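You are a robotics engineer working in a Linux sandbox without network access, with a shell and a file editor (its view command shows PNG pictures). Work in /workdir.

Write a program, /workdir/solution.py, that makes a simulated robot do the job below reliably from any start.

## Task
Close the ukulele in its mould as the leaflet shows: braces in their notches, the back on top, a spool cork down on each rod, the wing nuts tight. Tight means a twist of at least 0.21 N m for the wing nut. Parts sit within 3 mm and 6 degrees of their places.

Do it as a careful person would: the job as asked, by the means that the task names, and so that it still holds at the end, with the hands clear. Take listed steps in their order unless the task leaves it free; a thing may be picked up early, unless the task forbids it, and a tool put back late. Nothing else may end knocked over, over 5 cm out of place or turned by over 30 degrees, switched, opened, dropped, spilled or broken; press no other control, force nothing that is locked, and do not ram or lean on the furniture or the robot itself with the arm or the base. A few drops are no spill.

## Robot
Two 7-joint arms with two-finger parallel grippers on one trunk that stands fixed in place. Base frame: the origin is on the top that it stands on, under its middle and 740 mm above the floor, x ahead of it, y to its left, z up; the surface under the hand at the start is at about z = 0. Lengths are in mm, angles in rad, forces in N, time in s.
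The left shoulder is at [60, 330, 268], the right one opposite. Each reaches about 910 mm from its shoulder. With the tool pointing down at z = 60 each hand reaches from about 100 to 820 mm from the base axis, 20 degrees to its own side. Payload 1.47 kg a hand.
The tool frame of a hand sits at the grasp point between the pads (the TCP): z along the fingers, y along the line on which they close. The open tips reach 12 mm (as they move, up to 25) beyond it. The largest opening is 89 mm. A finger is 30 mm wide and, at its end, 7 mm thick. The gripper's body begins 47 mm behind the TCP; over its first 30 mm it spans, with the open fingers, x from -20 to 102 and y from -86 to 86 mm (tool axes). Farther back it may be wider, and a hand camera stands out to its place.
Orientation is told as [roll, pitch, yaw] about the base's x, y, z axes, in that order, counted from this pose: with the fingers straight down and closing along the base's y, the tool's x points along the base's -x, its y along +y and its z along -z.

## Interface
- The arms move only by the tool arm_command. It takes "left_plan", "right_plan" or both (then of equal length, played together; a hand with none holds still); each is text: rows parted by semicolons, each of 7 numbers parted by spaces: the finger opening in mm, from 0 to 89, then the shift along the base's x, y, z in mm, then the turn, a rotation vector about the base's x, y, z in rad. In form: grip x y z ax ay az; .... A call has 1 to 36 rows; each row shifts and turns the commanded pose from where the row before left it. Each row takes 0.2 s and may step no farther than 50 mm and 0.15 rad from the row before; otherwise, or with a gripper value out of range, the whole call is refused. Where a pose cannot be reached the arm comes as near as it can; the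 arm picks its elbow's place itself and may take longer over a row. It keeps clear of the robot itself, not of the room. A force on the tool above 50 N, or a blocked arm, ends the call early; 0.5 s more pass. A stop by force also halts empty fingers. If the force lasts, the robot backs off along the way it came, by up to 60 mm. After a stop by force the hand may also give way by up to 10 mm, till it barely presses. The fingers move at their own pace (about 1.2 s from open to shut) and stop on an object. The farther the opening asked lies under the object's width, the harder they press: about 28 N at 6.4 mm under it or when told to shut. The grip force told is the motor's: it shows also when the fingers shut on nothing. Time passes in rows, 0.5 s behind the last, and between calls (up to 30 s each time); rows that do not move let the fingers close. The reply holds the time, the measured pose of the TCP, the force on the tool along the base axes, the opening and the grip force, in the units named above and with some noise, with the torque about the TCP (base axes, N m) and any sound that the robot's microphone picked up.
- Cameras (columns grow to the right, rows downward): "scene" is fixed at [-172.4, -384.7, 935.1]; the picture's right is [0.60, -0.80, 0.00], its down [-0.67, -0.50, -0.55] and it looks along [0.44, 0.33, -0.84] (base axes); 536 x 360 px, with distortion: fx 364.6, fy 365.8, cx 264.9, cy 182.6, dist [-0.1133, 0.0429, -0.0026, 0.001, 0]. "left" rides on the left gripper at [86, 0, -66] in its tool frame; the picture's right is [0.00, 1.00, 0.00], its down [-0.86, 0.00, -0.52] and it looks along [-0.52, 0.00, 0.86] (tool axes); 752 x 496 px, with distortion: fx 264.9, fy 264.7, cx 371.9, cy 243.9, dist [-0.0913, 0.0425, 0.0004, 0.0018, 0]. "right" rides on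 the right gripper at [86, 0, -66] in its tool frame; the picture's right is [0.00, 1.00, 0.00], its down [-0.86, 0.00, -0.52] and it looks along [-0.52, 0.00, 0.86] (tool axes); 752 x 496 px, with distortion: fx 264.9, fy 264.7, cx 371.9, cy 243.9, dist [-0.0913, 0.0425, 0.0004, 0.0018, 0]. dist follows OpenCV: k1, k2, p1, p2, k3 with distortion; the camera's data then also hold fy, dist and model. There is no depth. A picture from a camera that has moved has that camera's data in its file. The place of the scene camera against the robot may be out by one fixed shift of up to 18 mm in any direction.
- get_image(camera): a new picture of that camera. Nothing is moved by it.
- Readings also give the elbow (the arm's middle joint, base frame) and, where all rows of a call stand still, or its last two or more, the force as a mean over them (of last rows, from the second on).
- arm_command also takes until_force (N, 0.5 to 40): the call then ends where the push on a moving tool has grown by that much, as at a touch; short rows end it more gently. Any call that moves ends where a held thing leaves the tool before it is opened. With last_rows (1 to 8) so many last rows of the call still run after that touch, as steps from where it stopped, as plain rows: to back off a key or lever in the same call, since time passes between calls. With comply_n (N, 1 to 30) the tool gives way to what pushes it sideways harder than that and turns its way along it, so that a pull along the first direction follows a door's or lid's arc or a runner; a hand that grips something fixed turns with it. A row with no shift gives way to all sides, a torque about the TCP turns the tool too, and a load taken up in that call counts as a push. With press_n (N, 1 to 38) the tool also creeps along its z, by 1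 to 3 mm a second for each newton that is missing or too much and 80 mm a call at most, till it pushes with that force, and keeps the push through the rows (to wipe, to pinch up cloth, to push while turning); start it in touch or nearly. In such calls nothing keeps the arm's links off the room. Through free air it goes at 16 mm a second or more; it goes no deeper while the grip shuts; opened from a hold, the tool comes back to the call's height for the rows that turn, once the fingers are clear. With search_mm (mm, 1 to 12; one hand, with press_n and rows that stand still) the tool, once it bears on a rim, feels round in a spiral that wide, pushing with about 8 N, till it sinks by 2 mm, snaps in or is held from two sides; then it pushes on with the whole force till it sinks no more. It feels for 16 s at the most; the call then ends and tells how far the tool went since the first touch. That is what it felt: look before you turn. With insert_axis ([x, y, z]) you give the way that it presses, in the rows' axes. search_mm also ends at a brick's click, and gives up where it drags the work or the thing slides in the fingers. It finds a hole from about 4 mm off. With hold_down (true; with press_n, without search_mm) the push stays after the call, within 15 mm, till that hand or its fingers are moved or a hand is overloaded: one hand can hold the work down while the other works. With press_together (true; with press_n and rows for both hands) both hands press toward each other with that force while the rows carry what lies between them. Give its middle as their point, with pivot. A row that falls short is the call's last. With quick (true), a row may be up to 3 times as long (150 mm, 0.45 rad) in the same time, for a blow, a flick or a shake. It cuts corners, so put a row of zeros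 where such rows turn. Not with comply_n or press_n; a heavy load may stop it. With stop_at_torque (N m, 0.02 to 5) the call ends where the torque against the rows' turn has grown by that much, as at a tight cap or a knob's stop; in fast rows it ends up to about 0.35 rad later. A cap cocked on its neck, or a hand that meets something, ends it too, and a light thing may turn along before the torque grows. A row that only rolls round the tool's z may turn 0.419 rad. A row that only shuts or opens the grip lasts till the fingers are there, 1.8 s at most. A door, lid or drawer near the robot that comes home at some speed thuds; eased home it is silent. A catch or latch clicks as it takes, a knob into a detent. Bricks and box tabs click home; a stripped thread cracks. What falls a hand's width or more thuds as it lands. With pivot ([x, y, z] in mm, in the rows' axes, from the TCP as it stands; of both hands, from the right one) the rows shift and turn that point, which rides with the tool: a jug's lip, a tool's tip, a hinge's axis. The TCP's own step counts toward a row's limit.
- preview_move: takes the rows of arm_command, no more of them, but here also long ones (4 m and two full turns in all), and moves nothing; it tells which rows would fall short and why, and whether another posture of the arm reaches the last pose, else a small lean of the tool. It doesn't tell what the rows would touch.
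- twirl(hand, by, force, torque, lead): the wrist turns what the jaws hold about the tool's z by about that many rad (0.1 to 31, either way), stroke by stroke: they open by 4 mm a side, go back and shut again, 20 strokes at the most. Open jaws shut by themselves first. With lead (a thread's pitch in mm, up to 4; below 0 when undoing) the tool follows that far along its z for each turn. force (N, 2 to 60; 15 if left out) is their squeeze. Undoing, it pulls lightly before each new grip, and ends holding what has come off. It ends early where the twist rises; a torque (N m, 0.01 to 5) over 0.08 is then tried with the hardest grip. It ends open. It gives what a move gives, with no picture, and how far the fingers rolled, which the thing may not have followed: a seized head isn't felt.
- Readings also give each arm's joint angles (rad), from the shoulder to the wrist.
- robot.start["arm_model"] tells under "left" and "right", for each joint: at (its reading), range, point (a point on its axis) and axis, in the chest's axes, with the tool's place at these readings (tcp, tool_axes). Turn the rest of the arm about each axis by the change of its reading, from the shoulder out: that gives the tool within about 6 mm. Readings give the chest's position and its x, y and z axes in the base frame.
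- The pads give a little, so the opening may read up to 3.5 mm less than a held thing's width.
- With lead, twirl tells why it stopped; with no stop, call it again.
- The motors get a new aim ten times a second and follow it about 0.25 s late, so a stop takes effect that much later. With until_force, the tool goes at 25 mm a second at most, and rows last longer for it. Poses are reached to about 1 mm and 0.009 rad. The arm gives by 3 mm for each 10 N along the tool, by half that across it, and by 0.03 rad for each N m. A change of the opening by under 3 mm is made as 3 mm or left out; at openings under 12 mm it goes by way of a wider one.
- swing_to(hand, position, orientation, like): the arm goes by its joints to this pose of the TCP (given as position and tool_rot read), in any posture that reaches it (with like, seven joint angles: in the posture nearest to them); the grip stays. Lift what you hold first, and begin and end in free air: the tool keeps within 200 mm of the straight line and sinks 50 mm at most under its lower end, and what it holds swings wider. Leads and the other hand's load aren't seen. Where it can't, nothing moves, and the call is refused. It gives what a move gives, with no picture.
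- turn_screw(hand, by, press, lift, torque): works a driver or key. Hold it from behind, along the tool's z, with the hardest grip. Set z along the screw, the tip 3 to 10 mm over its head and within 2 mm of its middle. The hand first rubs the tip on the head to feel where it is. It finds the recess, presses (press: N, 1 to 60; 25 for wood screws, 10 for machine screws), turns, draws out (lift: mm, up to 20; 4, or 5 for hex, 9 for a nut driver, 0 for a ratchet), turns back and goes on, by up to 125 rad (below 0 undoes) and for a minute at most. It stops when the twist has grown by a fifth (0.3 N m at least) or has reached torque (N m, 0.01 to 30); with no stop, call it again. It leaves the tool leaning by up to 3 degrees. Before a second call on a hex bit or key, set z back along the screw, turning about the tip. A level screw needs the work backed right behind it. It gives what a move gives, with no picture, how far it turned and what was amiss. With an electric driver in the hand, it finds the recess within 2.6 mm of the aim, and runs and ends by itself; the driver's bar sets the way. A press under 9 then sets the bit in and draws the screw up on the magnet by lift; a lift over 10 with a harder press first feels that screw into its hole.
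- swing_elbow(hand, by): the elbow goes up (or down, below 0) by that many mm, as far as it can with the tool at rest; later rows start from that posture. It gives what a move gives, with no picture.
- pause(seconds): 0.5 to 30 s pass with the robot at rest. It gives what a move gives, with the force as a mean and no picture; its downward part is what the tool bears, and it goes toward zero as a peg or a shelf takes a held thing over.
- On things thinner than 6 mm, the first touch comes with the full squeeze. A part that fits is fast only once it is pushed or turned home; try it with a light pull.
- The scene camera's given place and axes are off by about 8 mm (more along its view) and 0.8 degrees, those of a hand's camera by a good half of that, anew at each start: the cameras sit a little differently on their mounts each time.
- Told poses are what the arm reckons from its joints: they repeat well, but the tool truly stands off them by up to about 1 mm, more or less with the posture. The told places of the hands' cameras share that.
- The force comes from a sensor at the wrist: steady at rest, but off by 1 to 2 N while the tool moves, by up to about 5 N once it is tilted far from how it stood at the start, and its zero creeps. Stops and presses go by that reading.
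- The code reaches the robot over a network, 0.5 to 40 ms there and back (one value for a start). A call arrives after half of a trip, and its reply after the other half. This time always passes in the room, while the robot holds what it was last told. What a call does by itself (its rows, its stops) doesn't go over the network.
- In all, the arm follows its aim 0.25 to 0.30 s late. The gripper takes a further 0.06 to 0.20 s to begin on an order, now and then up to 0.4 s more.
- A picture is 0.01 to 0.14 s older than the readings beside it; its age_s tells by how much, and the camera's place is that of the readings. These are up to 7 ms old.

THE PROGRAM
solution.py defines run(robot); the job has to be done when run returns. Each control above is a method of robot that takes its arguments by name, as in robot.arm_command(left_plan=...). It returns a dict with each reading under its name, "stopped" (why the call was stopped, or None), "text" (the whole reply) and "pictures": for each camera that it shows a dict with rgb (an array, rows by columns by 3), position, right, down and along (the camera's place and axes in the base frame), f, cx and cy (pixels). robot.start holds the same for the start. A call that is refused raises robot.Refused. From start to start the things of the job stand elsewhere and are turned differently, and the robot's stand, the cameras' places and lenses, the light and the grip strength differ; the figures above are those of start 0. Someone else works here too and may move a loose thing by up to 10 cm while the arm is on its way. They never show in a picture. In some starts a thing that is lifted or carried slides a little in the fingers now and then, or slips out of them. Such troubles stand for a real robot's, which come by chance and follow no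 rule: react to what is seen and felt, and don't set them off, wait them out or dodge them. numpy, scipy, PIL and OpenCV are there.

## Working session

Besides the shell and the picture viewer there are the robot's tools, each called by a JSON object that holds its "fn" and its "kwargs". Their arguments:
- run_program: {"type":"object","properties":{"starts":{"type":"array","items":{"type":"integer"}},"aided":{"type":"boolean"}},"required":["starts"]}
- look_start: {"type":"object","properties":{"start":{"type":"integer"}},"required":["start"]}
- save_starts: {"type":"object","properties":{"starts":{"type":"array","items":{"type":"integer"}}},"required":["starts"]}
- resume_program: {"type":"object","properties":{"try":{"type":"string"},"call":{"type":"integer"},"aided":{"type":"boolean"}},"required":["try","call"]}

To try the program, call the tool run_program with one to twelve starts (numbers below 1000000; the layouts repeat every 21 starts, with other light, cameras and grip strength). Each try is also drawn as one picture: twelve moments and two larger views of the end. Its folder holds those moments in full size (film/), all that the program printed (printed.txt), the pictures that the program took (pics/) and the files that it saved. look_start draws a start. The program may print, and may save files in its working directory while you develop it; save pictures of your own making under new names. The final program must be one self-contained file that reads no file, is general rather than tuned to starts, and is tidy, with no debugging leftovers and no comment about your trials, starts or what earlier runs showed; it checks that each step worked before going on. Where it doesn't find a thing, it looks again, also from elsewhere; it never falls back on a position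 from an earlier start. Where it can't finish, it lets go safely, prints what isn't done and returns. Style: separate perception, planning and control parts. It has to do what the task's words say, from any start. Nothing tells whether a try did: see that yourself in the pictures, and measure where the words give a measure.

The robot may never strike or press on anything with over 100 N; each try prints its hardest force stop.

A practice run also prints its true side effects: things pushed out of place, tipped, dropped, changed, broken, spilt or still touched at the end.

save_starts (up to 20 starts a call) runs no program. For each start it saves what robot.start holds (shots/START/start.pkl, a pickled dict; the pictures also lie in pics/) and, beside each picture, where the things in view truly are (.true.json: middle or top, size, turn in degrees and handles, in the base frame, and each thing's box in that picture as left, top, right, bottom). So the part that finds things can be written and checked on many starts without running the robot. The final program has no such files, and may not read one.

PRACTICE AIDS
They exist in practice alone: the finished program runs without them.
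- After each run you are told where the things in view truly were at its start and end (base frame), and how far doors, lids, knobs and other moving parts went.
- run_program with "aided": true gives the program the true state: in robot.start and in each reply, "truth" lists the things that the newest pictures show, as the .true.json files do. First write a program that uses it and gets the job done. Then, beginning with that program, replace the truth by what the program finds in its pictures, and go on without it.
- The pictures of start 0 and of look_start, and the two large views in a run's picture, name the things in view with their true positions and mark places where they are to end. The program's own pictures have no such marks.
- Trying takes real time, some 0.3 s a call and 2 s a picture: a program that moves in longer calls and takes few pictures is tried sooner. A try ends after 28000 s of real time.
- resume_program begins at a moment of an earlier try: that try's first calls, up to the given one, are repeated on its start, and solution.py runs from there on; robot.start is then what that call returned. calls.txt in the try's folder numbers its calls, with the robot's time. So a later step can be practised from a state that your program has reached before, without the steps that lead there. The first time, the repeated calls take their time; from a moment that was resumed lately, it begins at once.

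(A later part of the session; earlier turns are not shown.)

```bash
cd /workdir; cat src/55_bench.py src/60_space.py; cat dev/rec.py dev/load.py dev/c5.py dev/x1.py dev/fake.py dev/mont.py
```

```text
# ======================================================================================
# Perception: the bench
# ======================================================================================

LEVELS = np.array([5, 9, 15, 20, 28, 38, 50, 62, 73, 84, 98, 114, 132, 155, 180, 205, 235, 275, 2000], np.float32)
TALLEST, WALL = LEVELS[-2:]


class Bench:
    """A map of how high things may stand. Each line of sight that ends on the mat proves its way free."""

    def __init__(self, shoulders, robot_balls):
        self.grid = Grid((-250, -900), (900, 1100), 2.5)
        self.carved = np.full(self.grid.shape, TALLEST)
        self.mat_views = np.zeros(self.grid.shape, np.uint8)
        self.robot_room = np.concatenate([circle(ball[3] + 30, count=8) + ball[:3] for ball in robot_balls])
        for middle, radius, height in ([(s, 230, 155) for s in shoulders] + [(s, 85, 0) for s in shoulders]
                                       + [(CAMERA_POST[0], 65, 0)]):
            self.lower(circle(radius) + middle[:3], height)

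    def cells(self, points):
        return (np.asarray(points)[:, 1::-1] - self.grid.low[::-1]) / self.grid.step

    def mask(self, polygon, margin=0.0):
        mask = np.zeros(self.grid.shape, np.uint8)
        cv2.fillPoly(mask, [np.rint(self.cells(polygon) * 16).astype(np.int32)], 1, shift=4)
        size = 2 * round(margin / self.grid.step) + 1
        return cv2.dilate(mask, cv2.getStructuringElement(cv2.MORPH_ELLIPSE, (size, size))) > 0

    def lower(self, polygon, height):
        mask = self.mask(polygon)
        self.carved[mask] = np.minimum(self.carved[mask], height)

    def carve(self, picture):
        eye = place(picture.pose)
        ground = picture.sample(picture.mat, picture.project(self.grid.at(0)), cv2.BORDER_CONSTANT)
        ground = cv2.erode(ground * (norm(self.grid.xy - eye[:2]) < 1.8 * eye[2]), np.ones((2, 2), np.uint8))
        self.mat_views = cv2.add(self.mat_views, ground)
        foot = self.cells(eye[None])[0]
        for z in np.r_[0, LEVELS[LEVELS < min(eye[2] - 40, TALLEST)]]:
            scale = 1 - z / eye[2]
            free = cv2.warpAffine(ground * 255, np.c_[scale * np.eye(2), (1 - scale) * foot], ground.shape[::-1])
            self.carved[(free > 200) & (self.carved > z)] = z

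    def mat_outline(self):
        seen = cv2.morphologyEx((self.mat_views > 0).astype(np.uint8), cv2.MORPH_OPEN, np.ones((3, 3), np.uint8))
        _, labels, stats, _ = cv2.connectedComponentsWithStats(seen)
        areas = stats[1:, cv2.CC_STAT_AREA]
        large = np.r_[False, areas > 0.1 * areas.max(initial=0)][labels]
        return convex_outline(np.vstack([self.grid.at(0)[large], circle(10)]))

    def take_out(self, part):
        """Clears a part's own lump from the map; from now on its model stands for it."""
        for polygon, top in footprints(part):
            mask = self.mask(polygon, 5)
            self.carved[mask & (self.carved < top + 1.5 * norm(np.ptp(polygon[:, :2], axis=0)))] = 0

    def heights(self, mould, parts):
        """The map with the walls, the mould and the given parts in it.

        The bench stands against walls ahead and on the right; it is open behind and adjoins another on the left."""
        mat = self.mat_outline()
        heights = self.carved.copy()
        heights[self.grid.xy[..., 0] < mat[:, 0].min() + 10] = 0
        room = convex_outline(np.vstack([mat, mat - 500 * X, mat + 250 * Y, self.robot_room]))
        heights[~self.mask(room)] = WALL
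        stamps = [stamp for part in parts for stamp in footprints(part)]
        if mould is not None:
            heights[self.mask(convex_outline(carry(mould, BOARD)), 2.5)] = BOARD_TOP
            heights[self.mask(carry(mould, body_line(3, 0)))] = RIM
            heights[self.mask(carry(mould, body_line(-11, 0)))] = BODY_FLOOR
            stamps += [(carry(mould, solid), top) for solid, top in MOULD_FITTINGS]
        for polygon, top in stamps:
            mask = self.mask(polygon)
            heights[mask] = np.maximum(heights[mask], top)
        return heights


def convex_outline(points):
    return points[cv2.convexHull(points[:, :2].astype(np.float32), returnPoints=False)[:, 0]]


def footprints(part):
    """Outlines from above, each with its height, that cover a part."""
    shape = part.kind.shape
    outlines = [convex_outline(carry(part.pose, solid)) for solid in shape.solids + shape.covers]
    outlines += [carry(part.pose, line) for line, _ in shape.lines if not shape.solids]
    tops = [carry(part.pose, points)[:, 2].max() for points in shape.solids + shape.covers + [l for l, _ in shape.lines]]
    return list(zip(outlines, tops))


# ======================================================================================
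# Planning: free space and arm motions
# ======================================================================================

class Space:
    """Distances to the things on the bench, from a map of their heights."""

    def __init__(self, grid, heights):
        self.grid = grid
        self.sideways = np.stack([
            np.maximum(cv2.distanceTransform((heights <= below).astype(np.uint8), cv2.DIST_L2, 5).clip(0, 500) - 0.5, 0)
            for below in np.r_[0, LEVELS[:-1]]], -1) * grid.step

    def clearance(self, points):
        above = np.maximum(points[..., 2:] - LEVELS, 0)
        return np.sqrt((self.sideways[self.grid.cell(points)] ** 2 + above ** 2).min(-1))


def ball_gaps(a, a_radii, b, b_radii):
    """The narrowest gap between two sets of balls."""
    squares = dot(a, a)[..., :, None] + dot(b, b)[..., None, :] - 2 * a @ transposed(b)
    return (np.sqrt(np.maximum(squares, 0)) - a_radii[:, None] - b_radii).min((-1, -2))


class Mover:
    """Plans collision-free motions for one arm while the other one stands still."""

    ARM_MARGIN = 10.0
    SWING_MARGIN = 22.0
    JOINT_WEIGHTS = np.array([1.0, 1.0, 1.0, 0.8, 0.6, 0.6, 0.3])

    def __init__(self, arm, space, other_balls):
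        self.arm, self.space = arm, space
        self.others = np.vstack([CAMERA_POST, other_balls])

    def tool_gap(self, T, balls):
        """The gap between balls that ride on the tool and the things on the bench."""
        points = balls[:, :3] @ transposed(T[..., :3, :3]) + T[..., None, :3, 3]
        return (self.space.clearance(points) - balls[:, 3]).min(-1)

    def arm_gap(self, q, balls):
        """The gap between the arm's links and the bench, and between the robot's parts."""
        middles, T = self.arm.balls(q)
        radii, link = ARM_BALLS[:, 4], self.arm.ball_links
        tool = balls[:, :3] @ transposed(T[..., :3, :3]) + T[..., None, :3, 3]
        moving, low, high = link > 1, link <= 2, link >= 5
        everything = np.concatenate([middles[..., moving, :], tool], -2)
        front = np.concatenate([middles[..., high, :], tool], -2)
        return np.min([
            (np.minimum(self.space.clearance(middles[..., moving, :]), middles[..., moving, 2]) - radii[moving]).min(-1),
            ball_gaps(everything, np.r_[radii[moving], balls[:, 3]], self.others[:, :3], self.others[:, 3]),
            ball_gaps(front, np.r_[radii[high], balls[:, 3]], middles[..., low, :], radii[low]),
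            ball_gaps(tool, balls[:, 3], middles[..., link == 3, :], radii[link == 3]),
            ball_gaps(tool, balls[:, 3], middles[..., link == 5, :], radii[link == 5]) + 15], 0)

    def gap(self, q, balls):
        return np.minimum(self.arm_gap(q, balls), self.tool_gap(self.arm.forward(q), balls))

    def awkwardness(self, q):
        """Low for postures with the elbow up, the wrist unflipped and the joints off their limits."""
        elbow = self.arm.balls(q)[0][..., 13, 2]
        room = np.minimum(q - self.arm.limits[:, 0], self.arm.limits[:, 1] - q)
        return (0.6 * abs(q[..., 2]) + 0.5 * abs(q[..., 4]) + (565 - elbow) / 250
                + 3 * np.maximum(0.4 - room, 0).sum(-1))

    def postures(self, poses, balls, roll=0.0):
        """The postures at the first pose from which the arm can follow all poses, best first.

        At the last pose the wrist must also be free to roll on by the given angle."""
        q = cost = None
        for T in reversed(poses):
            options = self.arm.postures(T)
            if q is None and roll:
                options = options[abs(options[:, 6] + roll) < self.arm.limits[6, 1] - 0.25]
            own = self.awkwardness(options) / len(poses)
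            if q is not None and len(options):
                jumps = abs(options[:, None] - q).max(-1)
                own = own + np.where(jumps < 0.6, cost + 0.5 * jumps, np.inf).min(1)
            best = np.argsort(own)[:60]
            best = best[np.isfinite(own[best])]
            if not len(best):
                return np.zeros((0, 7)), np.zeros(0)
            gap = self.arm_gap(options[best], balls)
            keep = gap > self.ARM_MARGIN
            q, cost = options[best][keep], (own[best] + np.maximum(30 - gap, 0) / 30)[keep]
            if not len(q):
                break
        order = np.argsort(cost)
        return q[order], cost[order]

    def swing_is_free(self, q0, q1, balls, margin):
        share = np.linspace(0, 1, 3 + int(norm((q1 - q0) * self.JOINT_WEIGHTS) / 0.04))[:, None]
        q = q0 + share * (q1 - q0)
        path = self.arm.forward(q)[:, :3, 3]
        off_line = norm(path - path[0] - share * (path[-1] - path[0])).max()
        sink = min(path[0, 2], path[-1, 2]) - path[:, 2].min()
        if off_line > 170 or sink > 35:
            return False
        return bool((self.gap(q[1:-1:4], balls) > margin).all() and (self.gap(q[1:-1], balls) > margin).all())

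    def route(self, q0, q1, balls, rng, direct=True):
        """Postures that lead from q0 to q1 by swings of the joints, or None (a lazy road map)."""
        margin = min(self.SWING_MARGIN, self.gap(np.array([q0, q1]), balls).min() - 2)
        if direct and self.swing_is_free(q0, q1, balls, margin):
            return [q1]
        for spread in (0.15, 0.35, 0.7, 1.0):
            share = np.clip(rng.random((250, 1)) + spread * rng.normal(size=(250, 7)) / 2, 0, 1)
            q = q0 + share * (q1 - q0) + spread * rng.normal(size=(250, 7)) * (0.7, 1, 0.7, 1, 0.7, 1, 0.3)
            q = np.clip(q, self.arm.limits[:, 0] + 0.2, self.arm.limits[:, 1] - 0.2)
            q = np.vstack([q0, q1, q[(self.gap(q, balls) > self.SWING_MARGIN + 10) & (abs(q[:, 5]) > 0.15)]])
            lengths = norm((q[:, None] - q) * self.JOINT_WEIGHTS) ** 1.5 + 1.0
            lengths[0, 1] = lengths[1, 0] = np.inf
            proven = set()
            for _ in range(250):
                before = dijkstra(lengths, indices=1, return_predecessors=True)[1]
                if before[0] < 0:
                    break
                path = [0]
                while path[-1] != 1:
                    path.append(before[path[-1]])
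                for a, b in zip(path, path[1:]):
                    if (a, b) not in proven and not self.swing_is_free(q[a], q[b], balls, margin):
                        lengths[a, b] = lengths[b, a] = np.inf
                        break
                    proven.add((a, b))
                else:
                    return list(q[path[1:]])
        return None


# ---- development recorder (not part of the final program) ----
import pickle as _pk, time as _tm, traceback as _tb
class _Rec:
    def __init__(s, robot):
        s._r = robot; s.Refused = robot.Refused; s.start = dict(robot.start); s.log = []
        if 'arm_model' not in s.start: s.start.update(_pk.loads(_AM))
        s.log.append(('start', {}, s._slim(s.start), _tm.time()))
    def _slim(s, r):
        r = dict(r)
        if r.get('pictures'): r['pictures'] = {k: {**{a: b for a, b in v.items() if a != 'rgb'}, 'sum': int(v['rgb'].sum())} for k, v in r['pictures'].items()}
        return r
    def __getattr__(s, name):
        def call(**kw):
            try: r = getattr(s._r, name)(**kw)
            except s.Refused as e:
                s.log.append((name, kw, {'refused': str(e)}, _tm.time())); raise
            s.log.append((name, kw, s._slim(r), _tm.time())); return r
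        return call
    def note(s, **kw): s.log.append(('note', kw, {}, _tm.time()))
_run = run
def run(robot):
    rec = _Rec(robot)
    try: _run(rec)
    except Exception: print(_tb.format_exc())
    finally: _pk.dump(rec.log, open('log.pkl', 'wb')); print('real s', round(_tm.time() - rec.log[0][3]), 'cpu', round(_tm.process_time()))
import pickle,cv2,numpy as np,sys,glob,os,importlib.util,json
np.set_printoptions(precision=2,suppress=True,linewidth=170)
def module(files=None):
    src=''.join(open(f).read() for f in (files or sorted(glob.glob('/workdir/src/*.py'))))
    open('/workdir/dev/_all.py','w').write(src)
    spec=importlib.util.spec_from_file_location('sol','/workdir/dev/_all.py'); S=importlib.util.module_from_spec(spec); sys.modules['sol']=S; spec.loader.exec_module(S); return S
def load(run):
    """yields log entries with rgb restored"""
    d='/workdir/runs/'+run; L=pickle.load(open(d+'/log.pkl','rb'))
    files={}
    for f in glob.glob(d+'/pics/*.png'):
        im=cv2.imread(f)[...,::-1]; files[int(im.sum())]=f
    for name,kw,r,t in L:
        for c,p in (r.get('pictures') or {}).items():
            f=files.get(p['sum'])
            if f: p['rgb']=cv2.imread(f)[...,::-1].copy(); p['file']=f
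    return L
def shots(run):
    L=load(run); last={}; tag=None; out=[]
    for name,kw,r,t in L:
        if name=='note': tag=kw.get('tag'); continue
        last.update({k:v for k,v in r.items() if k not in('pictures','truth')})
        if name=='get_image': out.append(dict(cam=kw['camera'],data=r['pictures'][kw['camera']],tag=tag,last=dict(last),truth=r.get('truth')))
    return L[0][2],out
def truths(n):
    th={}
    for c in ('scene','left','right'):
        for x in json.load(open(f'/workdir/shots/{n}/pics/000_{c}.true.json'))['things']: th[(x['name'],tuple(x['centre']))]=x
    return list(th.values())
def pictures(S,run,cams=None):
    st,sh=shots(run); cams=cams or {h:S.Camera(S.inverse(S.tool_pose(st[h+'_position'],*st[h+'_tool_rot'][::-1]))@S.told_pose(st['pictures'][h])) for h in('left','right')}
    arms={h:S.Arm(st['arm_model'][h],S.pose((0,0,268)),h=='left') for h in cams}; out=[]
    for s in sh:
        if s['cam']=='scene': continue
        b=[S.CAMERA_POST]
        for h in arms:
            m,T=arms[h].balls(np.array(s['last'][h+'_joint angles'])); B=np.c_[m,S.ARM_BALLS[:,4]]
            if h==s['cam']: b.append(B[arms[h].ball_links<5])
            else: t=S.tool_balls(s['last'][h+'_opening']); b+=[B,np.c_[S.carry(T,t[:,:3]),t[:,3]]]
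        p=S.Picture(s['data'],cams[s['cam']],s['last'][s['cam']+'_opening'],np.vstack(b)); p.s=s; out.append(p)
    return cams,out
def overlay(S,p,items,sc=2):
    im=p.s['data']['rgb'][...,::-1].copy(); im[p.clear==0]//=2; im=cv2.resize(im,None,fx=sc,fy=sc,interpolation=cv2.INTER_CUBIC)
    for shape,T in items:
        pts,px,out,ti=S.edge_points(shape,p,S.inverse(p.pose)@T)
        if not len(pts): continue
        off,st=S.edge_offsets(p,px,out,ti,2)
        for a,o,s in zip(px,off,st): cv2.circle(im,tuple(np.rint((a+.5)*sc-.5).astype(int).tolist()),1 if sc>3 else 0,(0,255,0) if abs(o)<1.1 and s>.054 else (255,0,255),-1)
    return im
import sys,time; sys.path.insert(0,'dev')
from load import *
S=module()
def prep(run,only=None):
    cams,P=pictures(S,run); t=time.time(); M={}
    for h in cams:
        Q=[p for p in P if p.s['cam']==h]
        if Q: S.learn_mat_colour(cams[h],Q)
    m=S.find_mould(P[::4]); print(run,'mould',S.place(m),np.degrees(S.heading(m)).round(1),round(time.time()-t,1))
    for h in cams:
        Q=[p for p in P if p.s['cam']==h]
        if Q: M[h]=S.calibrate(cams[h],Q,m)
    return cams,P,M
def compare(n,parts,T=None):
    T=T or truths(n); T=[t for t in T if any(k in t['name'] for k in('e brace','t brace','g brace','back','spool','wing'))]; used=set()
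    for p in parts:
        c=(p.points.min(0)+p.points.max(0))/2 if p.kind is not S.NUT else S.carry(p.pose,(0,0,8.5))
        if p.kind is S.BACK: c=S.place(p.pose)
        d=[np.linalg.norm(c[:2]-t['centre'][:2]) if p.kind.name in t['name'] else 999 for t in T]; i=int(np.argmin(d))
        tilt=np.degrees(np.arccos(min(1,p.spot[2,2])))
        if d[i]>12: print('   EXTRA',p.kind.name,c.round(0),p.rest,round(p.belief,2)); continue
        used.add(i); t=T[i]; y=np.degrees(S.heading(p.spot))-t['yaw']
        y=S.wrap(y-90,180) if p.kind in S.BRACES else S.wrap(y-90,360) if p.kind is S.BACK else 0 if p.kind is S.SPOOL else S.wrap(y,360)
        print('   ',p.kind.name,t['centre'],'d',(c-t['centre']).round(1),'yaw %.1f'%y,'rest',p.rest,'tilt %.0f/%d'%(tilt,t['tilt']),'belief %.2f'%p.belief)
    for i,t in enumerate(T):
        if i not in used: print('   MISSED',t['name'],t['centre'])
if __name__=='__main__':
  for n in map(int,sys.argv[1:]):
    cams,P,M=prep(f'009_start{n}'); m=M['left']; Q=[p for p in P if p.s['tag']=='survey']
    def allowed(x): a=abs(S.carry(S.inverse(m),x)); return (a[0]>112 or a[1]>155) and a[1]<480
    parts=[]
    for k in(S.BRACES[0],S.BACK,S.SPOOL,S.NUT):
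        t=time.time(); parts+=S.find_parts(k,Q,allowed); print(k.name,round(time.time()-t,1),end='; ')
    print(); compare(n,parts)
    st=shots(f'009_start{n}')[0]
    B=S.Bench([np.array([60,330,268.]),np.array([60,-330,268.])],P[0].robot_balls); t=time.time()
    for p in Q: B.carve(p)
    for p in parts: B.take_out(p)
    H=B.heights(m,parts); print('map',time.time()-t)
    idx=np.searchsorted(np.r_[0,S.LEVELS],H); im=cv2.applyColorMap((idx*13).astype(np.uint8),cv2.COLORMAP_TURBO); im[H>1000]=128
    cv2.imwrite(f'v/map{n}.png',im[::-1,::-1])
def run(robot):
    st=robot.start; last=dict(st); rng=np.random.default_rng(0)
    chest=pose((0,0,268))
    arms={h:Arm(st['arm_model'][h],chest,h=='left') for h in('left','right')}
    back=[t for t in st['truth'] if t['name']=='ukulele back']
    grid=Grid((-200,-800),(800,1100),5)
    H=np.full(grid.shape,150.); H[grid.xy[...,0]>490]=275
    space=Space(grid,H); balls=tool_balls(88)
    def q(h): return np.array(last[h+'_joint angles'])
    def mover(h):
        o='left' if h=='right' else 'right'; m,T=arms[o].balls(q(o))
        return Mover(arms[h],space,np.vstack([np.c_[m,ARM_BALLS[:,4]],np.c_[carry(T,balls[:,:3]),balls[:,3]]]))
    def go(h,Ts):
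        M=mover(h); best=None
        for k,T in enumerate(Ts):
            if M.tool_gap(T,balls)<22: continue
            Q,c=M.postures([T],balls)
            if len(Q):
                c=c+.15*k+.15*norm((Q-q(h))*M.JOINT_WEIGHTS); i=c.argmin()
                if best is None or c[i]<best[0]: best=c[i],Q[i]
        if best is None or best[0]>3: print('no posture',h,place(Ts[0])); return False
        for attempt in range(3):
            r=M.route(q(h),best[1],balls,rng,direct=attempt==0)
            if r is None: print('no route',h); return False
            try:
                for v in r:
                    T=arms[h].forward(v); t=last['time']
                    last.update(robot.swing_to(hand=h,position=place(T).tolist(),orientation=Rotation.from_matrix((T@POINTING_DOWN)[:3,:3]).as_euler('xyz').tolist(),like=v.tolist()))
                    if last['stopped'] or abs(q(h)-v).max()>.15 or len(r)>1: print('swing',h,len(r),v.round(2),q(h).round(2),round(last['time']-t,1),last['stopped'])
                return True
            except robot.Refused as e: print('refused',h,v.round(2),e)
    def view(cam,yaw,pitch):
        T=tool_pose((0,0,0),yaw,pitch); return pose(np.array(cam)-carry(T,place(CAMERA_IN_TOOL)))@T
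    def park(h):
        s=1 if h=='left' else -1
        go(h,[tool_pose((200,s*620,400),s*1.1)])
    r=lambda a:'88 0 0 %.1f 0 0 0'%a
    last.update(robot.arm_command(left_plan='; '.join([r(max(0,350-last['left_position'][2])/2)]*2),right_plan='; '.join([r(max(0,350-last['right_position'][2])/2)]*2)))
    m=back[0]['centre'][1]-240 if back else 540
    D=math.radians
    park('left')
    for h in('right','left'):
        s=1 if h=='left' else -1; n=0
        for dy in(-400,-200,0,200,380):
            y=m+dy
            if (y>60)!=(h=='left'): continue
            for x in((190,400,590) if n%2==0 else (590,400,190)):
                base=math.atan2(y-s*330,x-60); n+=1
                yaws=[0,.5,-.5,1,-1,1.57,-1.57] if x>300 else [D(a) for a in((90,-90,0,45,-45,180) if n%2 else(-90,90,0,-45,45,180))]
                if go(h,[view((x,y,430),a,p) for a in yaws for p in(D(15),0)]):
                    robot.note(tag='survey'); robot.get_image(camera=h)
        for a in(0,90,-90,180):
            c=np.array([330,m,0])+(-60*np.array([math.cos(D(a)),math.sin(D(a)),0]))+[0,0,290]
            if go(h,[view(c,D(a),0)]): robot.note(tag='calib'); robot.get_image(camera=h)
        park(h)
    robot.note(tag='scene'); robot.get_image(camera='scene')
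    print('time',last['time'])
import pickle,sys,json,numpy as np,importlib.util
spec=importlib.util.spec_from_file_location('sol','solution.py'); S=importlib.util.module_from_spec(spec); sys.modules['sol']=S; spec.loader.exec_module(S)
class F:
    class Refused(Exception): pass
    def __init__(s,n):
        s.start=pickle.load(open(f'shots/{n}/start.pkl','rb')); s.start['truth']=sum([json.load(open(f'shots/{n}/pics/000_{c}.true.json'))['things'] for c in('scene','left','right')],[])
        s.st={k:v for k,v in s.start.items() if k!='pictures'}; s.n=0
    def swing_to(s,hand,position,orientation,like): s.st[hand+'_joint angles']=like; return dict(s.st)
    def arm_command(s,**k): return dict(s.st)
    def get_image(s,camera): s.n+=1; return {}
for n in map(int,sys.argv[1:]):
    f=F(n); S.run(f); print(n,f.n)
import sys,cv2,numpy as np
# usage: mont.py out cols scale file[:x0,y0,x1,y1][:r] ...
out,cols,sc=sys.argv[1],int(sys.argv[2]),float(sys.argv[3])
ims=[]
for a in sys.argv[4:]:
    p=a.split(':'); im=cv2.imread(p[0])
    for q in p[1:]:
        if q=='r': im=im[::-1,::-1]
        else:
            x0,y0,x1,y1=map(int,q.split(',')); im=im[y0:y1,x0:x1]
    ims.append(cv2.resize(im,None,fx=sc,fy=sc,interpolation=cv2.INTER_CUBIC if sc>1 else cv2.INTER_AREA))
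H=max(i.shape[0] for i in ims);W=max(i.shape[1] for i in ims)
rows=-(-len(ims)//cols)
M=np.zeros((rows*H,cols*W,3),np.uint8)
for k,i in enumerate(ims): M[k//cols*H:k//cols*H+i.shape[0],k%cols*W:k%cols*W+i.shape[1]]=i
cv2.imwrite(out,M)
```

View /workdir/start0/pics/000_scene.png

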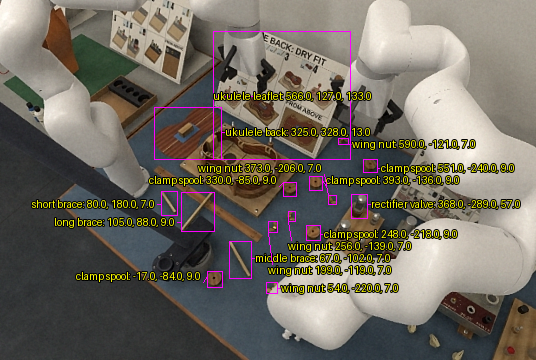

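```bash
cd /workdir; cat dump.py; python3 dump.py | cut -c1-420
```

```text
import json,pickle,sys
import numpy as np
for s in list(range(24))+[42]:
    th={}
    for c in ('scene','left','right'):
        for x in json.load(open(f'shots/{s}/pics/000_{c}.true.json'))['things']:
            th[(x['name'],tuple(x['centre']))]=x
    st=pickle.load(open(f'shots/{s}/start.pkl','rb'))
    print('---',s, st['left_position'],st['right_position'],st['arm_model']['left']['point'][0])
    g={}
    for x in th.values():
        if any(k in x['name'] for k in('valve','knob')) and 'block' not in x['name']: continue
        g.setdefault(x['name'],[]).append('(%d,%d,%d|%d%s)'%(*x['centre'],x['yaw'],'' if x['tilt'] in (0,) or (x['name']=='wing nut' and x['tilt']==90) else ' t%d'%x['tilt']))
    print('; '.join(k.replace('ukulele ','').replace('clamp ','')+' '+''.join(v) for k,v in g.items()))
--- 0 [379.0, 97.7, 297.8] [413.7, -208.1, 312.8] [60.0, 330.0, 0.0]
middle brace (67,-102,7|156); short brace (80,180,7|-18); long brace (105,88,9|94 t2); back (325,328,13|176); spool (330,-85,9|-157)(-17,-84,9|-76)(551,-240,9|87)(248,-218,9|-149)(393,-136,9|-100); wing nut (256,-139,7|50)(199,-119,7|-173)(54,-220,7|164)(590,-121,7|-38)(373,-206,7|66); leaflet (566,127,133|-89)
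--- 1 [385.1, 69.7, 340.4] [343.4, -187.9, 334.9] [60.0, 330.0, 0.0]
middle brace (110,109,7|23); short brace (163,69,7|1); long brace (240,24,9|179 t13); back (405,278,13|171); spool (49,-186,9|135)(206,-261,9|-95)(541,-328,9|-19)(127,-244,9|-2)(365,-160,9|11); wing nut (298,-254,7|-57)(443,-133,7|117)(403,-229,7|-162)(285,-138,7|132)(458,-208,7|-123)
--- 2 [386.7, 64.9, 331.5] [374.8, -270.3, 324.2] [60.0, 330.0, 0.0]
middle brace (188,-74,11|-33); short brace (176,96,11|105); long brace (114,-179,7|-174); back (360,287,13|-173); spool (334,-184,9|-26)(409,-138,9|44)(427,-234,9|164)(643,-312,9|168)(504,-235,9|106); wing nut (571,-325,7|-25)(485,-38,7|118)(264,-194,7|142)(322,-127,7|-23)(354,-254,7|71)
--- 3 [362.8, 147.8, 370.5] [425.5, -181.8, 295.9] [60.0, 330.0, 0.0]
middle brace (109,124,7|125); short brace (151,206,9|-104 t3); long brace (115,-115,9|99 t2); back (360,320,13|176); spool (529,-336,9|-87)(288,-193,9|-7)(424,-142,9|-178)(187,-260,9|-52)(605,-262,9|-107); wing nut (476,-161,7|-110)(271,-128,7|158)(347,-229,7|-103)(507,-210,7|-166)(459,-271,7|-69)
--- 4 [419.3, 196.0, 303.8] [378.8, -99.3, 346.7] [60.0, 330.0, 0.0]
middle brace (78,85,7|161); short brace (311,-119,7|-20); long brace (198,25,11|0); back (352,425,13|-179); spool (371,-67,9|26)(145,233,9|105)(584,-138,9|-149)(449,-51,9|-160)(390,-161,9|101); wing nut (195,-149,7|-42)(275,-33,7|123)(118,-237,7|-60)(447,-136,7|99)(506,-112,7|153); leaflet (617,140,133|-90)
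--- 5 [376.9, 518.5, 303.2] [462.1, 24.6, 287.2] [60.0, 330.0, 0.0]
middle brace (309,162,7|85); short brace (201,652,7|-5); long brace (118,531,7|165); back (378,608,13|180); spool (515,82,9|98)(45,177,9|-151)(485,155,9|-93)(398,30,9|35)(582,-44,9|144); wing nut (433,112,7|52)(488,255,7|36); valve block (333,-65,10|-90)
--- 6 [386.1, 64.1, 282.2] [390.6, -248.6, 312.0] [60.0, 330.0, 0.0]
middle brace (260,-182,7|154); short brace (194,328,7|11); long brace (196,55,11|-38); back (375,310,13|-179); spool (83,22,9|89)(83,-206,9|-112)(408,-244,9|-60)(417,-166,9|73)(556,-313,9|-19); wing nut (548,-236,7|80)(169,-326,7|-98)(491,122,7|-154)(242,-270,7|45)(199,-198,7|-86)
--- 7 [372.1, 119.8, 345.4] [418.0, -199.2, 307.6] [60.0, 330.0, 0.0]
middle brace (200,161,11|-48); short brace (426,213,7|-88); long brace (176,-257,7|-6); back (373,316,13|-179); spool (118,-219,9|-148)(515,-331,9|22)(402,-134,9|101)(424,-250,9|13)(267,-245,9|118); wing nut (481,-184,7|25)(102,-6,7|-109)(490,60,7|-164)(338,-185,7|-145)(567,-269,7|-61)
--- 8 [379.5, 96.6, 384.8] [429.0, -268.6, 299.8] [60.0, 330.0, 0.0]
middle brace (225,-109,9|23 t5); short brace (413,250,7|-90); long brace (81,-126,7|4); back (442,358,13|177); spool (178,-309,9|-106)(99,-9,9|-156)(348,-207,9|-178)(337,-134,9|-72)(658,-307,9|28); wing nut (273,-248,7|2)(88,83,7|125)(644,-216,7|-59)(400,-262,7|98)(484,-145,7|-10)
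--- 9 [382.2, 85.5, 363.0] [422.1, -190.7, 308.0] [60.0, 330.0, 0.0]
middle brace (126,130,7|16); short brace (66,154,7|12); long brace (53,-199,7|160); back (355,332,13|179); spool (88,-58,9|133)(508,-331,9|119)(366,-246,9|1)(658,-232,9|156)(549,-217,9|-175); wing nut (221,-275,7|-109)(226,-211,7|-177)(267,-128,7|42)(132,-162,7|97)(467,-172,7|-19)
--- 10 [374.4, 271.7, 375.1] [379.1, -100.5, 309.6] [60.0, 330.0, 0.0]
middle brace (103,186,7|138); short brace (182,395,7|-26); long brace (121,53,7|-154); back (375,421,13|175); spool (54,-159,9|-42)(65,-88,9|59)(341,-115,9|157)(427,-69,9|-43)(679,-132,9|132); wing nut (276,-108,7|43)(271,-62,7|1)(167,-147,7|46)(420,-146,7|167)(339,-33,7|130)
--- 11 [371.3, 124.2, 319.2] [371.9, -122.8, 332.6] [60.0, 330.0, 0.0]
middle brace (175,153,11|88); short brace (92,164,7|-6); long brace (170,11,11|0); back (365,287,13|170); spool (103,-226,9|-43)(229,-220,9|8)(92,-39,9|-10)(546,-224,9|9)(294,-166,9|67); wing nut (570,-297,7|130)(442,-212,7|59)(399,-210,7|-89)(189,-161,7|-171)(354,-172,7|161); leaflet (618,30,133|-91)
--- 12 [67.8, 730.6, 302.2] [316.3, 53.0, 383.6] [60.0, 330.0, 0.0]
middle brace (105,534,7|-179); short brace (263,508,7|-96); long brace (139,190,7|17); back (364,621,13|-179); spool (368,135,9|-25)(428,45,9|112)(292,122,9|58)(603,25,9|121)(362,53,9|-150); wing nut (224,38,7|87)(70,110,7|-37)(233,356,7|77)(476,134,7|-58); fretboard oil bottle (94,795,44|-105); wax pot (94,867,27|-95); nut grease bottle (94,935,36|-85)
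--- 13 [376.8, 106.6, 313.3] [390.7, -248.1, 331.9] [60.0, 330.0, 0.0]
middle brace (98,210,7|90); short brace (104,113,7|155); long brace (184,-19,10|-159 t8); back (362,304,13|-179); spool (451,-159,9|-168)(115,-79,9|-113)(174,-250,9|-114)(265,-218,9|-137)(349,-198,9|137); wing nut (427,-222,7|-134)(569,-216,7|2)(517,-234,7|29)(404,-274,7|-90)
--- 14 [68.4, 730.5, 294.1] [462.3, 23.6, 317.0] [60.0, 330.0, 0.0]
middle brace (85,635,7|133); short brace (231,684,4|-153 t90); long brace (170,538,10|75 t3); back (378,758,13|180); spool (103,443,9|-121)(64,220,9|106)(450,208,9|-112)(316,241,9|-156)(590,199,9|-158); wing nut (288,318,7|45)(245,224,7|-30)(409,286,7|21)(484,490,7|-101)(138,384,7|125)
--- 15 [389.0, 45.8, 305.9] [439.9, -419.5, 354.3] [60.0, 330.0, 0.0]
middle brace (88,-140,7|-172); short brace (51,200,7|63); back (328,258,13|-180); spool (177,-303,9|-16)(338,-234,9|119)(5,-219,9|120)(272,-252,9|-14)(456,-276,9|-25); wing nut (94,-50,7|175)(218,-181,7|52)(523,-345,7|144)(621,-253,7|156)(244,-314,7|85); leaflet (567,-10,133|-90)
--- 16 [393.6, 243.8, 368.1] [461.4, -35.4, 340.5] [60.0, 330.0, 0.0]
middle brace (278,-49,7|99); short brace (176,326,9|-145 t6); long brace (124,60,7|-173); back (363,393,13|-178); spool (18,-146,9|-163)(404,-77,9|-13)(393,-149,9|-158)(487,-151,9|-172)(526,-224,9|142); wing nut (111,181,7|142)(102,-50,7|-10)(496,52,7|82)(208,-96,7|133)(627,-151,7|-17); leaflet (617,140,133|-90)
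--- 17 [67.9, 730.4, 333.7] [388.7, 50.0, 361.4] [60.0, 330.0, 0.0]
middle brace (159,585,7|-5); short brace (142,759,7|-170); long brace (32,432,7|-68); back (370,783,13|174); spool (99,531,9|-55)(320,280,9|-29)(667,270,9|-19)(480,252,9|69)(575,224,9|-149); wing nut (266,348,7|48)(215,238,7|-135)(504,152,7|66)(412,313,7|-107)
--- 18 [355.1, 165.5, 335.9] [369.4, -130.5, 347.5] [60.0, 330.0, 0.0]
middle brace (132,164,7|31); short brace (173,-84,10|-89 t4); long brace (237,60,7|-4); back (369,335,13|172); spool (213,-217,9|-48)(78,-90,9|-27)(352,-188,9|48)(109,-193,9|-40)(517,-241,9|-71); wing nut (480,-83,7|102)(106,83,7|26)(565,-310,7|-126)(267,-151,7|-76)(485,-157,7|-140)
--- 19 [391.1, 247.1, 310.4] [386.5, -64.9, 358.8] [60.0, 330.0, 0.0]
middle brace (170,110,4|-3 t90); short brace (467,397,7|-11); long brace (114,122,7|169); back (324,426,13|84); spool (327,-52,9|-162)(103,-181,9|84)(398,-68,9|112)(97,-55,9|133)(595,-117,9|89); wing nut (154,-108,7|-99)(437,-143,7|118)(469,-82,7|113)(347,-114,7|77)(529,-145,7|-142); leaflet (615,147,133|-90)
--- 20 [378.3, 99.5, 351.2] [415.3, -272.3, 342.4] [60.0, 330.0, 0.0]
middle brace (213,-94,10|39 t6); short brace (129,245,7|26); long brace (105,30,7|32); back (362,292,13|-172); spool (234,-220,9|177)(593,-270,9|12)(459,-161,9|41)(541,-351,9|-30)(528,-224,9|171); wing nut (120,-112,7|98)(368,-248,7|-70)(38,-99,7|-32)(484,1,7|79)
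--- 21 [364.7, 142.5, 325.5] [413.9, -207.4, 296.5] [60.0, 330.0, 0.0]
middle brace (67,-102,7|156); short brace (80,180,7|-18); long brace (105,88,9|94 t2); back (325,328,13|176); spool (330,-85,9|-157)(-17,-84,9|-76)(551,-240,9|87)(248,-218,9|-149)(393,-136,9|-100); wing nut (256,-139,7|50)(199,-119,7|-173)(54,-220,7|164)(590,-121,7|-38)(373,-206,7|66)
--- 22 [375.3, 112.7, 305.2] [436.3, -266.3, 312.6] [60.0, 330.0, 0.0]
middle brace (110,109,7|23); short brace (163,69,7|1); long brace (240,24,9|179 t13); back (405,278,13|171); spool (49,-186,9|135)(206,-261,9|-95)(541,-328,9|-19)(365,-160,9|11); wing nut (298,-254,7|-57)(443,-133,7|117)(403,-229,7|-162)(285,-138,7|132)(458,-208,7|-123)
--- 23 [383.7, 77.9, 289.0] [338.4, -196.9, 379.5] [60.0, 330.0, 0.0]
middle brace (188,-74,11|-33); short brace (176,96,11|105); long brace (114,-179,7|-174); back (360,287,13|-173); spool (334,-184,9|-26)(409,-138,9|44)(427,-234,9|164)(643,-312,9|168)(504,-235,9|106); wing nut (571,-325,7|-25)(485,-38,7|118)(264,-194,7|142)(322,-127,7|-23)(354,-254,7|71); leaflet (617,40,133|-90); brace rest (176,43,4|-89)
--- 42 [377.4, 103.6, 388.8] [415.2, -204.4, 299.1] [60.0, 330.0, 0.0]
middle brace (67,-102,7|156); short brace (80,180,7|-18); long brace (105,88,9|94 t2); back (325,328,13|176); spool (330,-85,9|-157)(-17,-84,9|-76)(551,-240,9|87)(248,-218,9|-149)(393,-136,9|-100); wing nut (256,-139,7|50)(199,-119,7|-173)(54,-220,7|164)(590,-121,7|-38)(373,-206,7|66)
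```

```bash
cd /workdir; ls runs runs/009_start0 v | head -120; cat shots/0/pics/000_scene.true.json | head -80
```

```text
runs:
003_start0
004_start0
005_start0
006_start0
007_start0
008_start0
009_start0
009_start14
009_start19
009_start8

runs/009_start0:
calls.txt
film
film.png
log.pkl
pics
printed.txt
solution.py

v:
a.png
b.png
c.png
map0.png
map14.png
map19.png
map8.png
sc0.png
sc12.png
sc18.png
sc6.png
{"time_s": 0.0, "things": [{"name": "middle brace", "centre": [67.0, -102.0, 7.0], "size": [7.0, 113.0, 13.0], "yaw": 156.0, "tilt": 0, "foot_top_z": [0.0, 13.0], "box": [229, 241, 251, 278]}, {"name": "short brace", "centre": [80.0, 180.0, 7.0], "size": [7.0, 87.0, 13.0], "yaw": -18.0, "tilt": 0, "foot_top_z": [0.0, 13.0], "box": [161, 191, 177, 215]}, {"name": "long brace", "centre": [105.0, 88.0, 9.0], "size": [7.0, 149.0, 13.0], "yaw": 94.0, "tilt": 2, "foot_top_z": [0.0, 19.0], "box": [181, 192, 214, 231]}, {"name": "ukulele back", "centre": [325.0, 328.0, 13.0], "size": [242.0, 162.0, 27.0], "yaw": 176.0, "tilt": 0, "foot_top_z": [0.0, 27.0], "box": [154, 107, 221, 159]}, {"name": "clamp spool", "centre": [330.0, -85.0, 9.0], "size": [36.0, 38.0, 18.0], "yaw": -157.0, "tilt": 0, "foot_top_z": [0.0, 18.0], "box": [283, 182, 296, 196]}, {"name": "clamp spool", "centre": [-17.0, -84.0, 9.0], "size": [36.0, 38.0, 18.0], "yaw": -76.0, "tilt": 0, "foot_top_z": [0.0, 18.0], "box": [207, 271, 222, 287]}, {"name": "clamp spool", "centre": [551.0, -240.0, 9.0], "size": [36.0, 38.0, 18.0], "yaw": 87.0, "tilt": 0, "foot_top_z": [0.0, 18.0], "box": [363, 159, 377, 172]}, {"name": "clamp spool", "centre": [248.0, -218.0, 9.0], "size": [36.0, 38.0, 18.0], "yaw": -149.0, "tilt": 0, "foot_top_z": [0.0, 18.0], "box": [306, 225, 320, 240]}, {"name": "clamp spool", "centre":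 [393.0, -136.0, 9.0], "size": [36.0, 38.0, 18.0], "yaw": -100.0, "tilt": 0, "foot_top_z": [0.0, 18.0], "box": [309, 176, 322, 190]}, {"name": "wing nut", "centre": [256.0, -139.0, 7.0], "size": [33.0, 14.0, 17.0], "yaw": 50.0, "tilt": 90, "foot_top_z": [0.0, 14.0], "box": [288, 211, 295, 221]}, {"name": "wing nut", "centre": [199.0, -119.0, 7.0], "size": [33.0, 14.0, 17.0], "yaw": -173.0, "tilt": 90, "foot_top_z": [0.0, 14.0], "box": [268, 221, 277, 232]}, {"name": "wing nut", "centre": [54.0, -220.0, 7.0], "size": [33.0, 14.0, 17.0], "yaw": 164.0, "tilt": 90, "foot_top_z": [0.0, 14.0], "box": [266, 282, 277, 293]}, {"name": "wing nut", "centre": [590.0, -121.0, 7.0], "size": [33.0, 14.0, 17.0], "yaw": -38.0, "tilt": 90, "foot_top_z": [0.0, 14.0], "box": [338, 138, 348, 144]}, {"name": "wing nut", "centre": [373.0, -206.0, 7.0], "size": [33.0, 14.0, 17.0], "yaw": 66.0, "tilt": 90, "foot_top_z": [0.0, 14.0], "box": [328, 195, 336, 204]}, {"name": "rectifier valve", "centre": [368.0, -289.0, 57.0], "size": [37.0, 37.0, 101.0], "yaw": -90.0, "tilt": 0, "foot_top_z": [6.0, 107.0], "box": [351, 194, 367, 218]}, {"name": "ukulele leaflet", "centre": [566.0, 127.0, 133.0], "size": [420.0, 193.0, 265.0], "yaw": -89.0, "tilt": 0, "foot_top_z": [0.0, 265.0], "box": [213, 31, 350, 159]}]}
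```

```bash
cd /workdir; ls runs/009_start8/pics | head -50; python3 dev/mont.py v/a.png 3 0.8 $(ls runs/009_start8/pics/*.png | sed -n '4,15p')
```

```text
000_left.json
000_left.png
000_right.json
000_right.png
000_scene.json
000_scene.png
005_right.json
005_right.png
008_right.json
008_right.png
010_right.json
010_right.png
012_right.json
012_right.png
015_right.json
015_right.png
017_right.json
017_right.png
020_right.json
020_right.png
023_right.json
023_right.png
025_right.json
025_right.png
028_right.json
028_right.png
033_left.json
033_left.png
036_left.json
036_left.png
038_left.json
038_left.png
040_left.json
040_left.png
043_left.json
043_left.png
046_left.json
046_left.png
049_left.json
049_left.png
052_left.json
052_left.png
054_left.json
054_left.png
058_left.json
058_left.png
061_left.json
061_left.png
063_left.json
063_left.png
```

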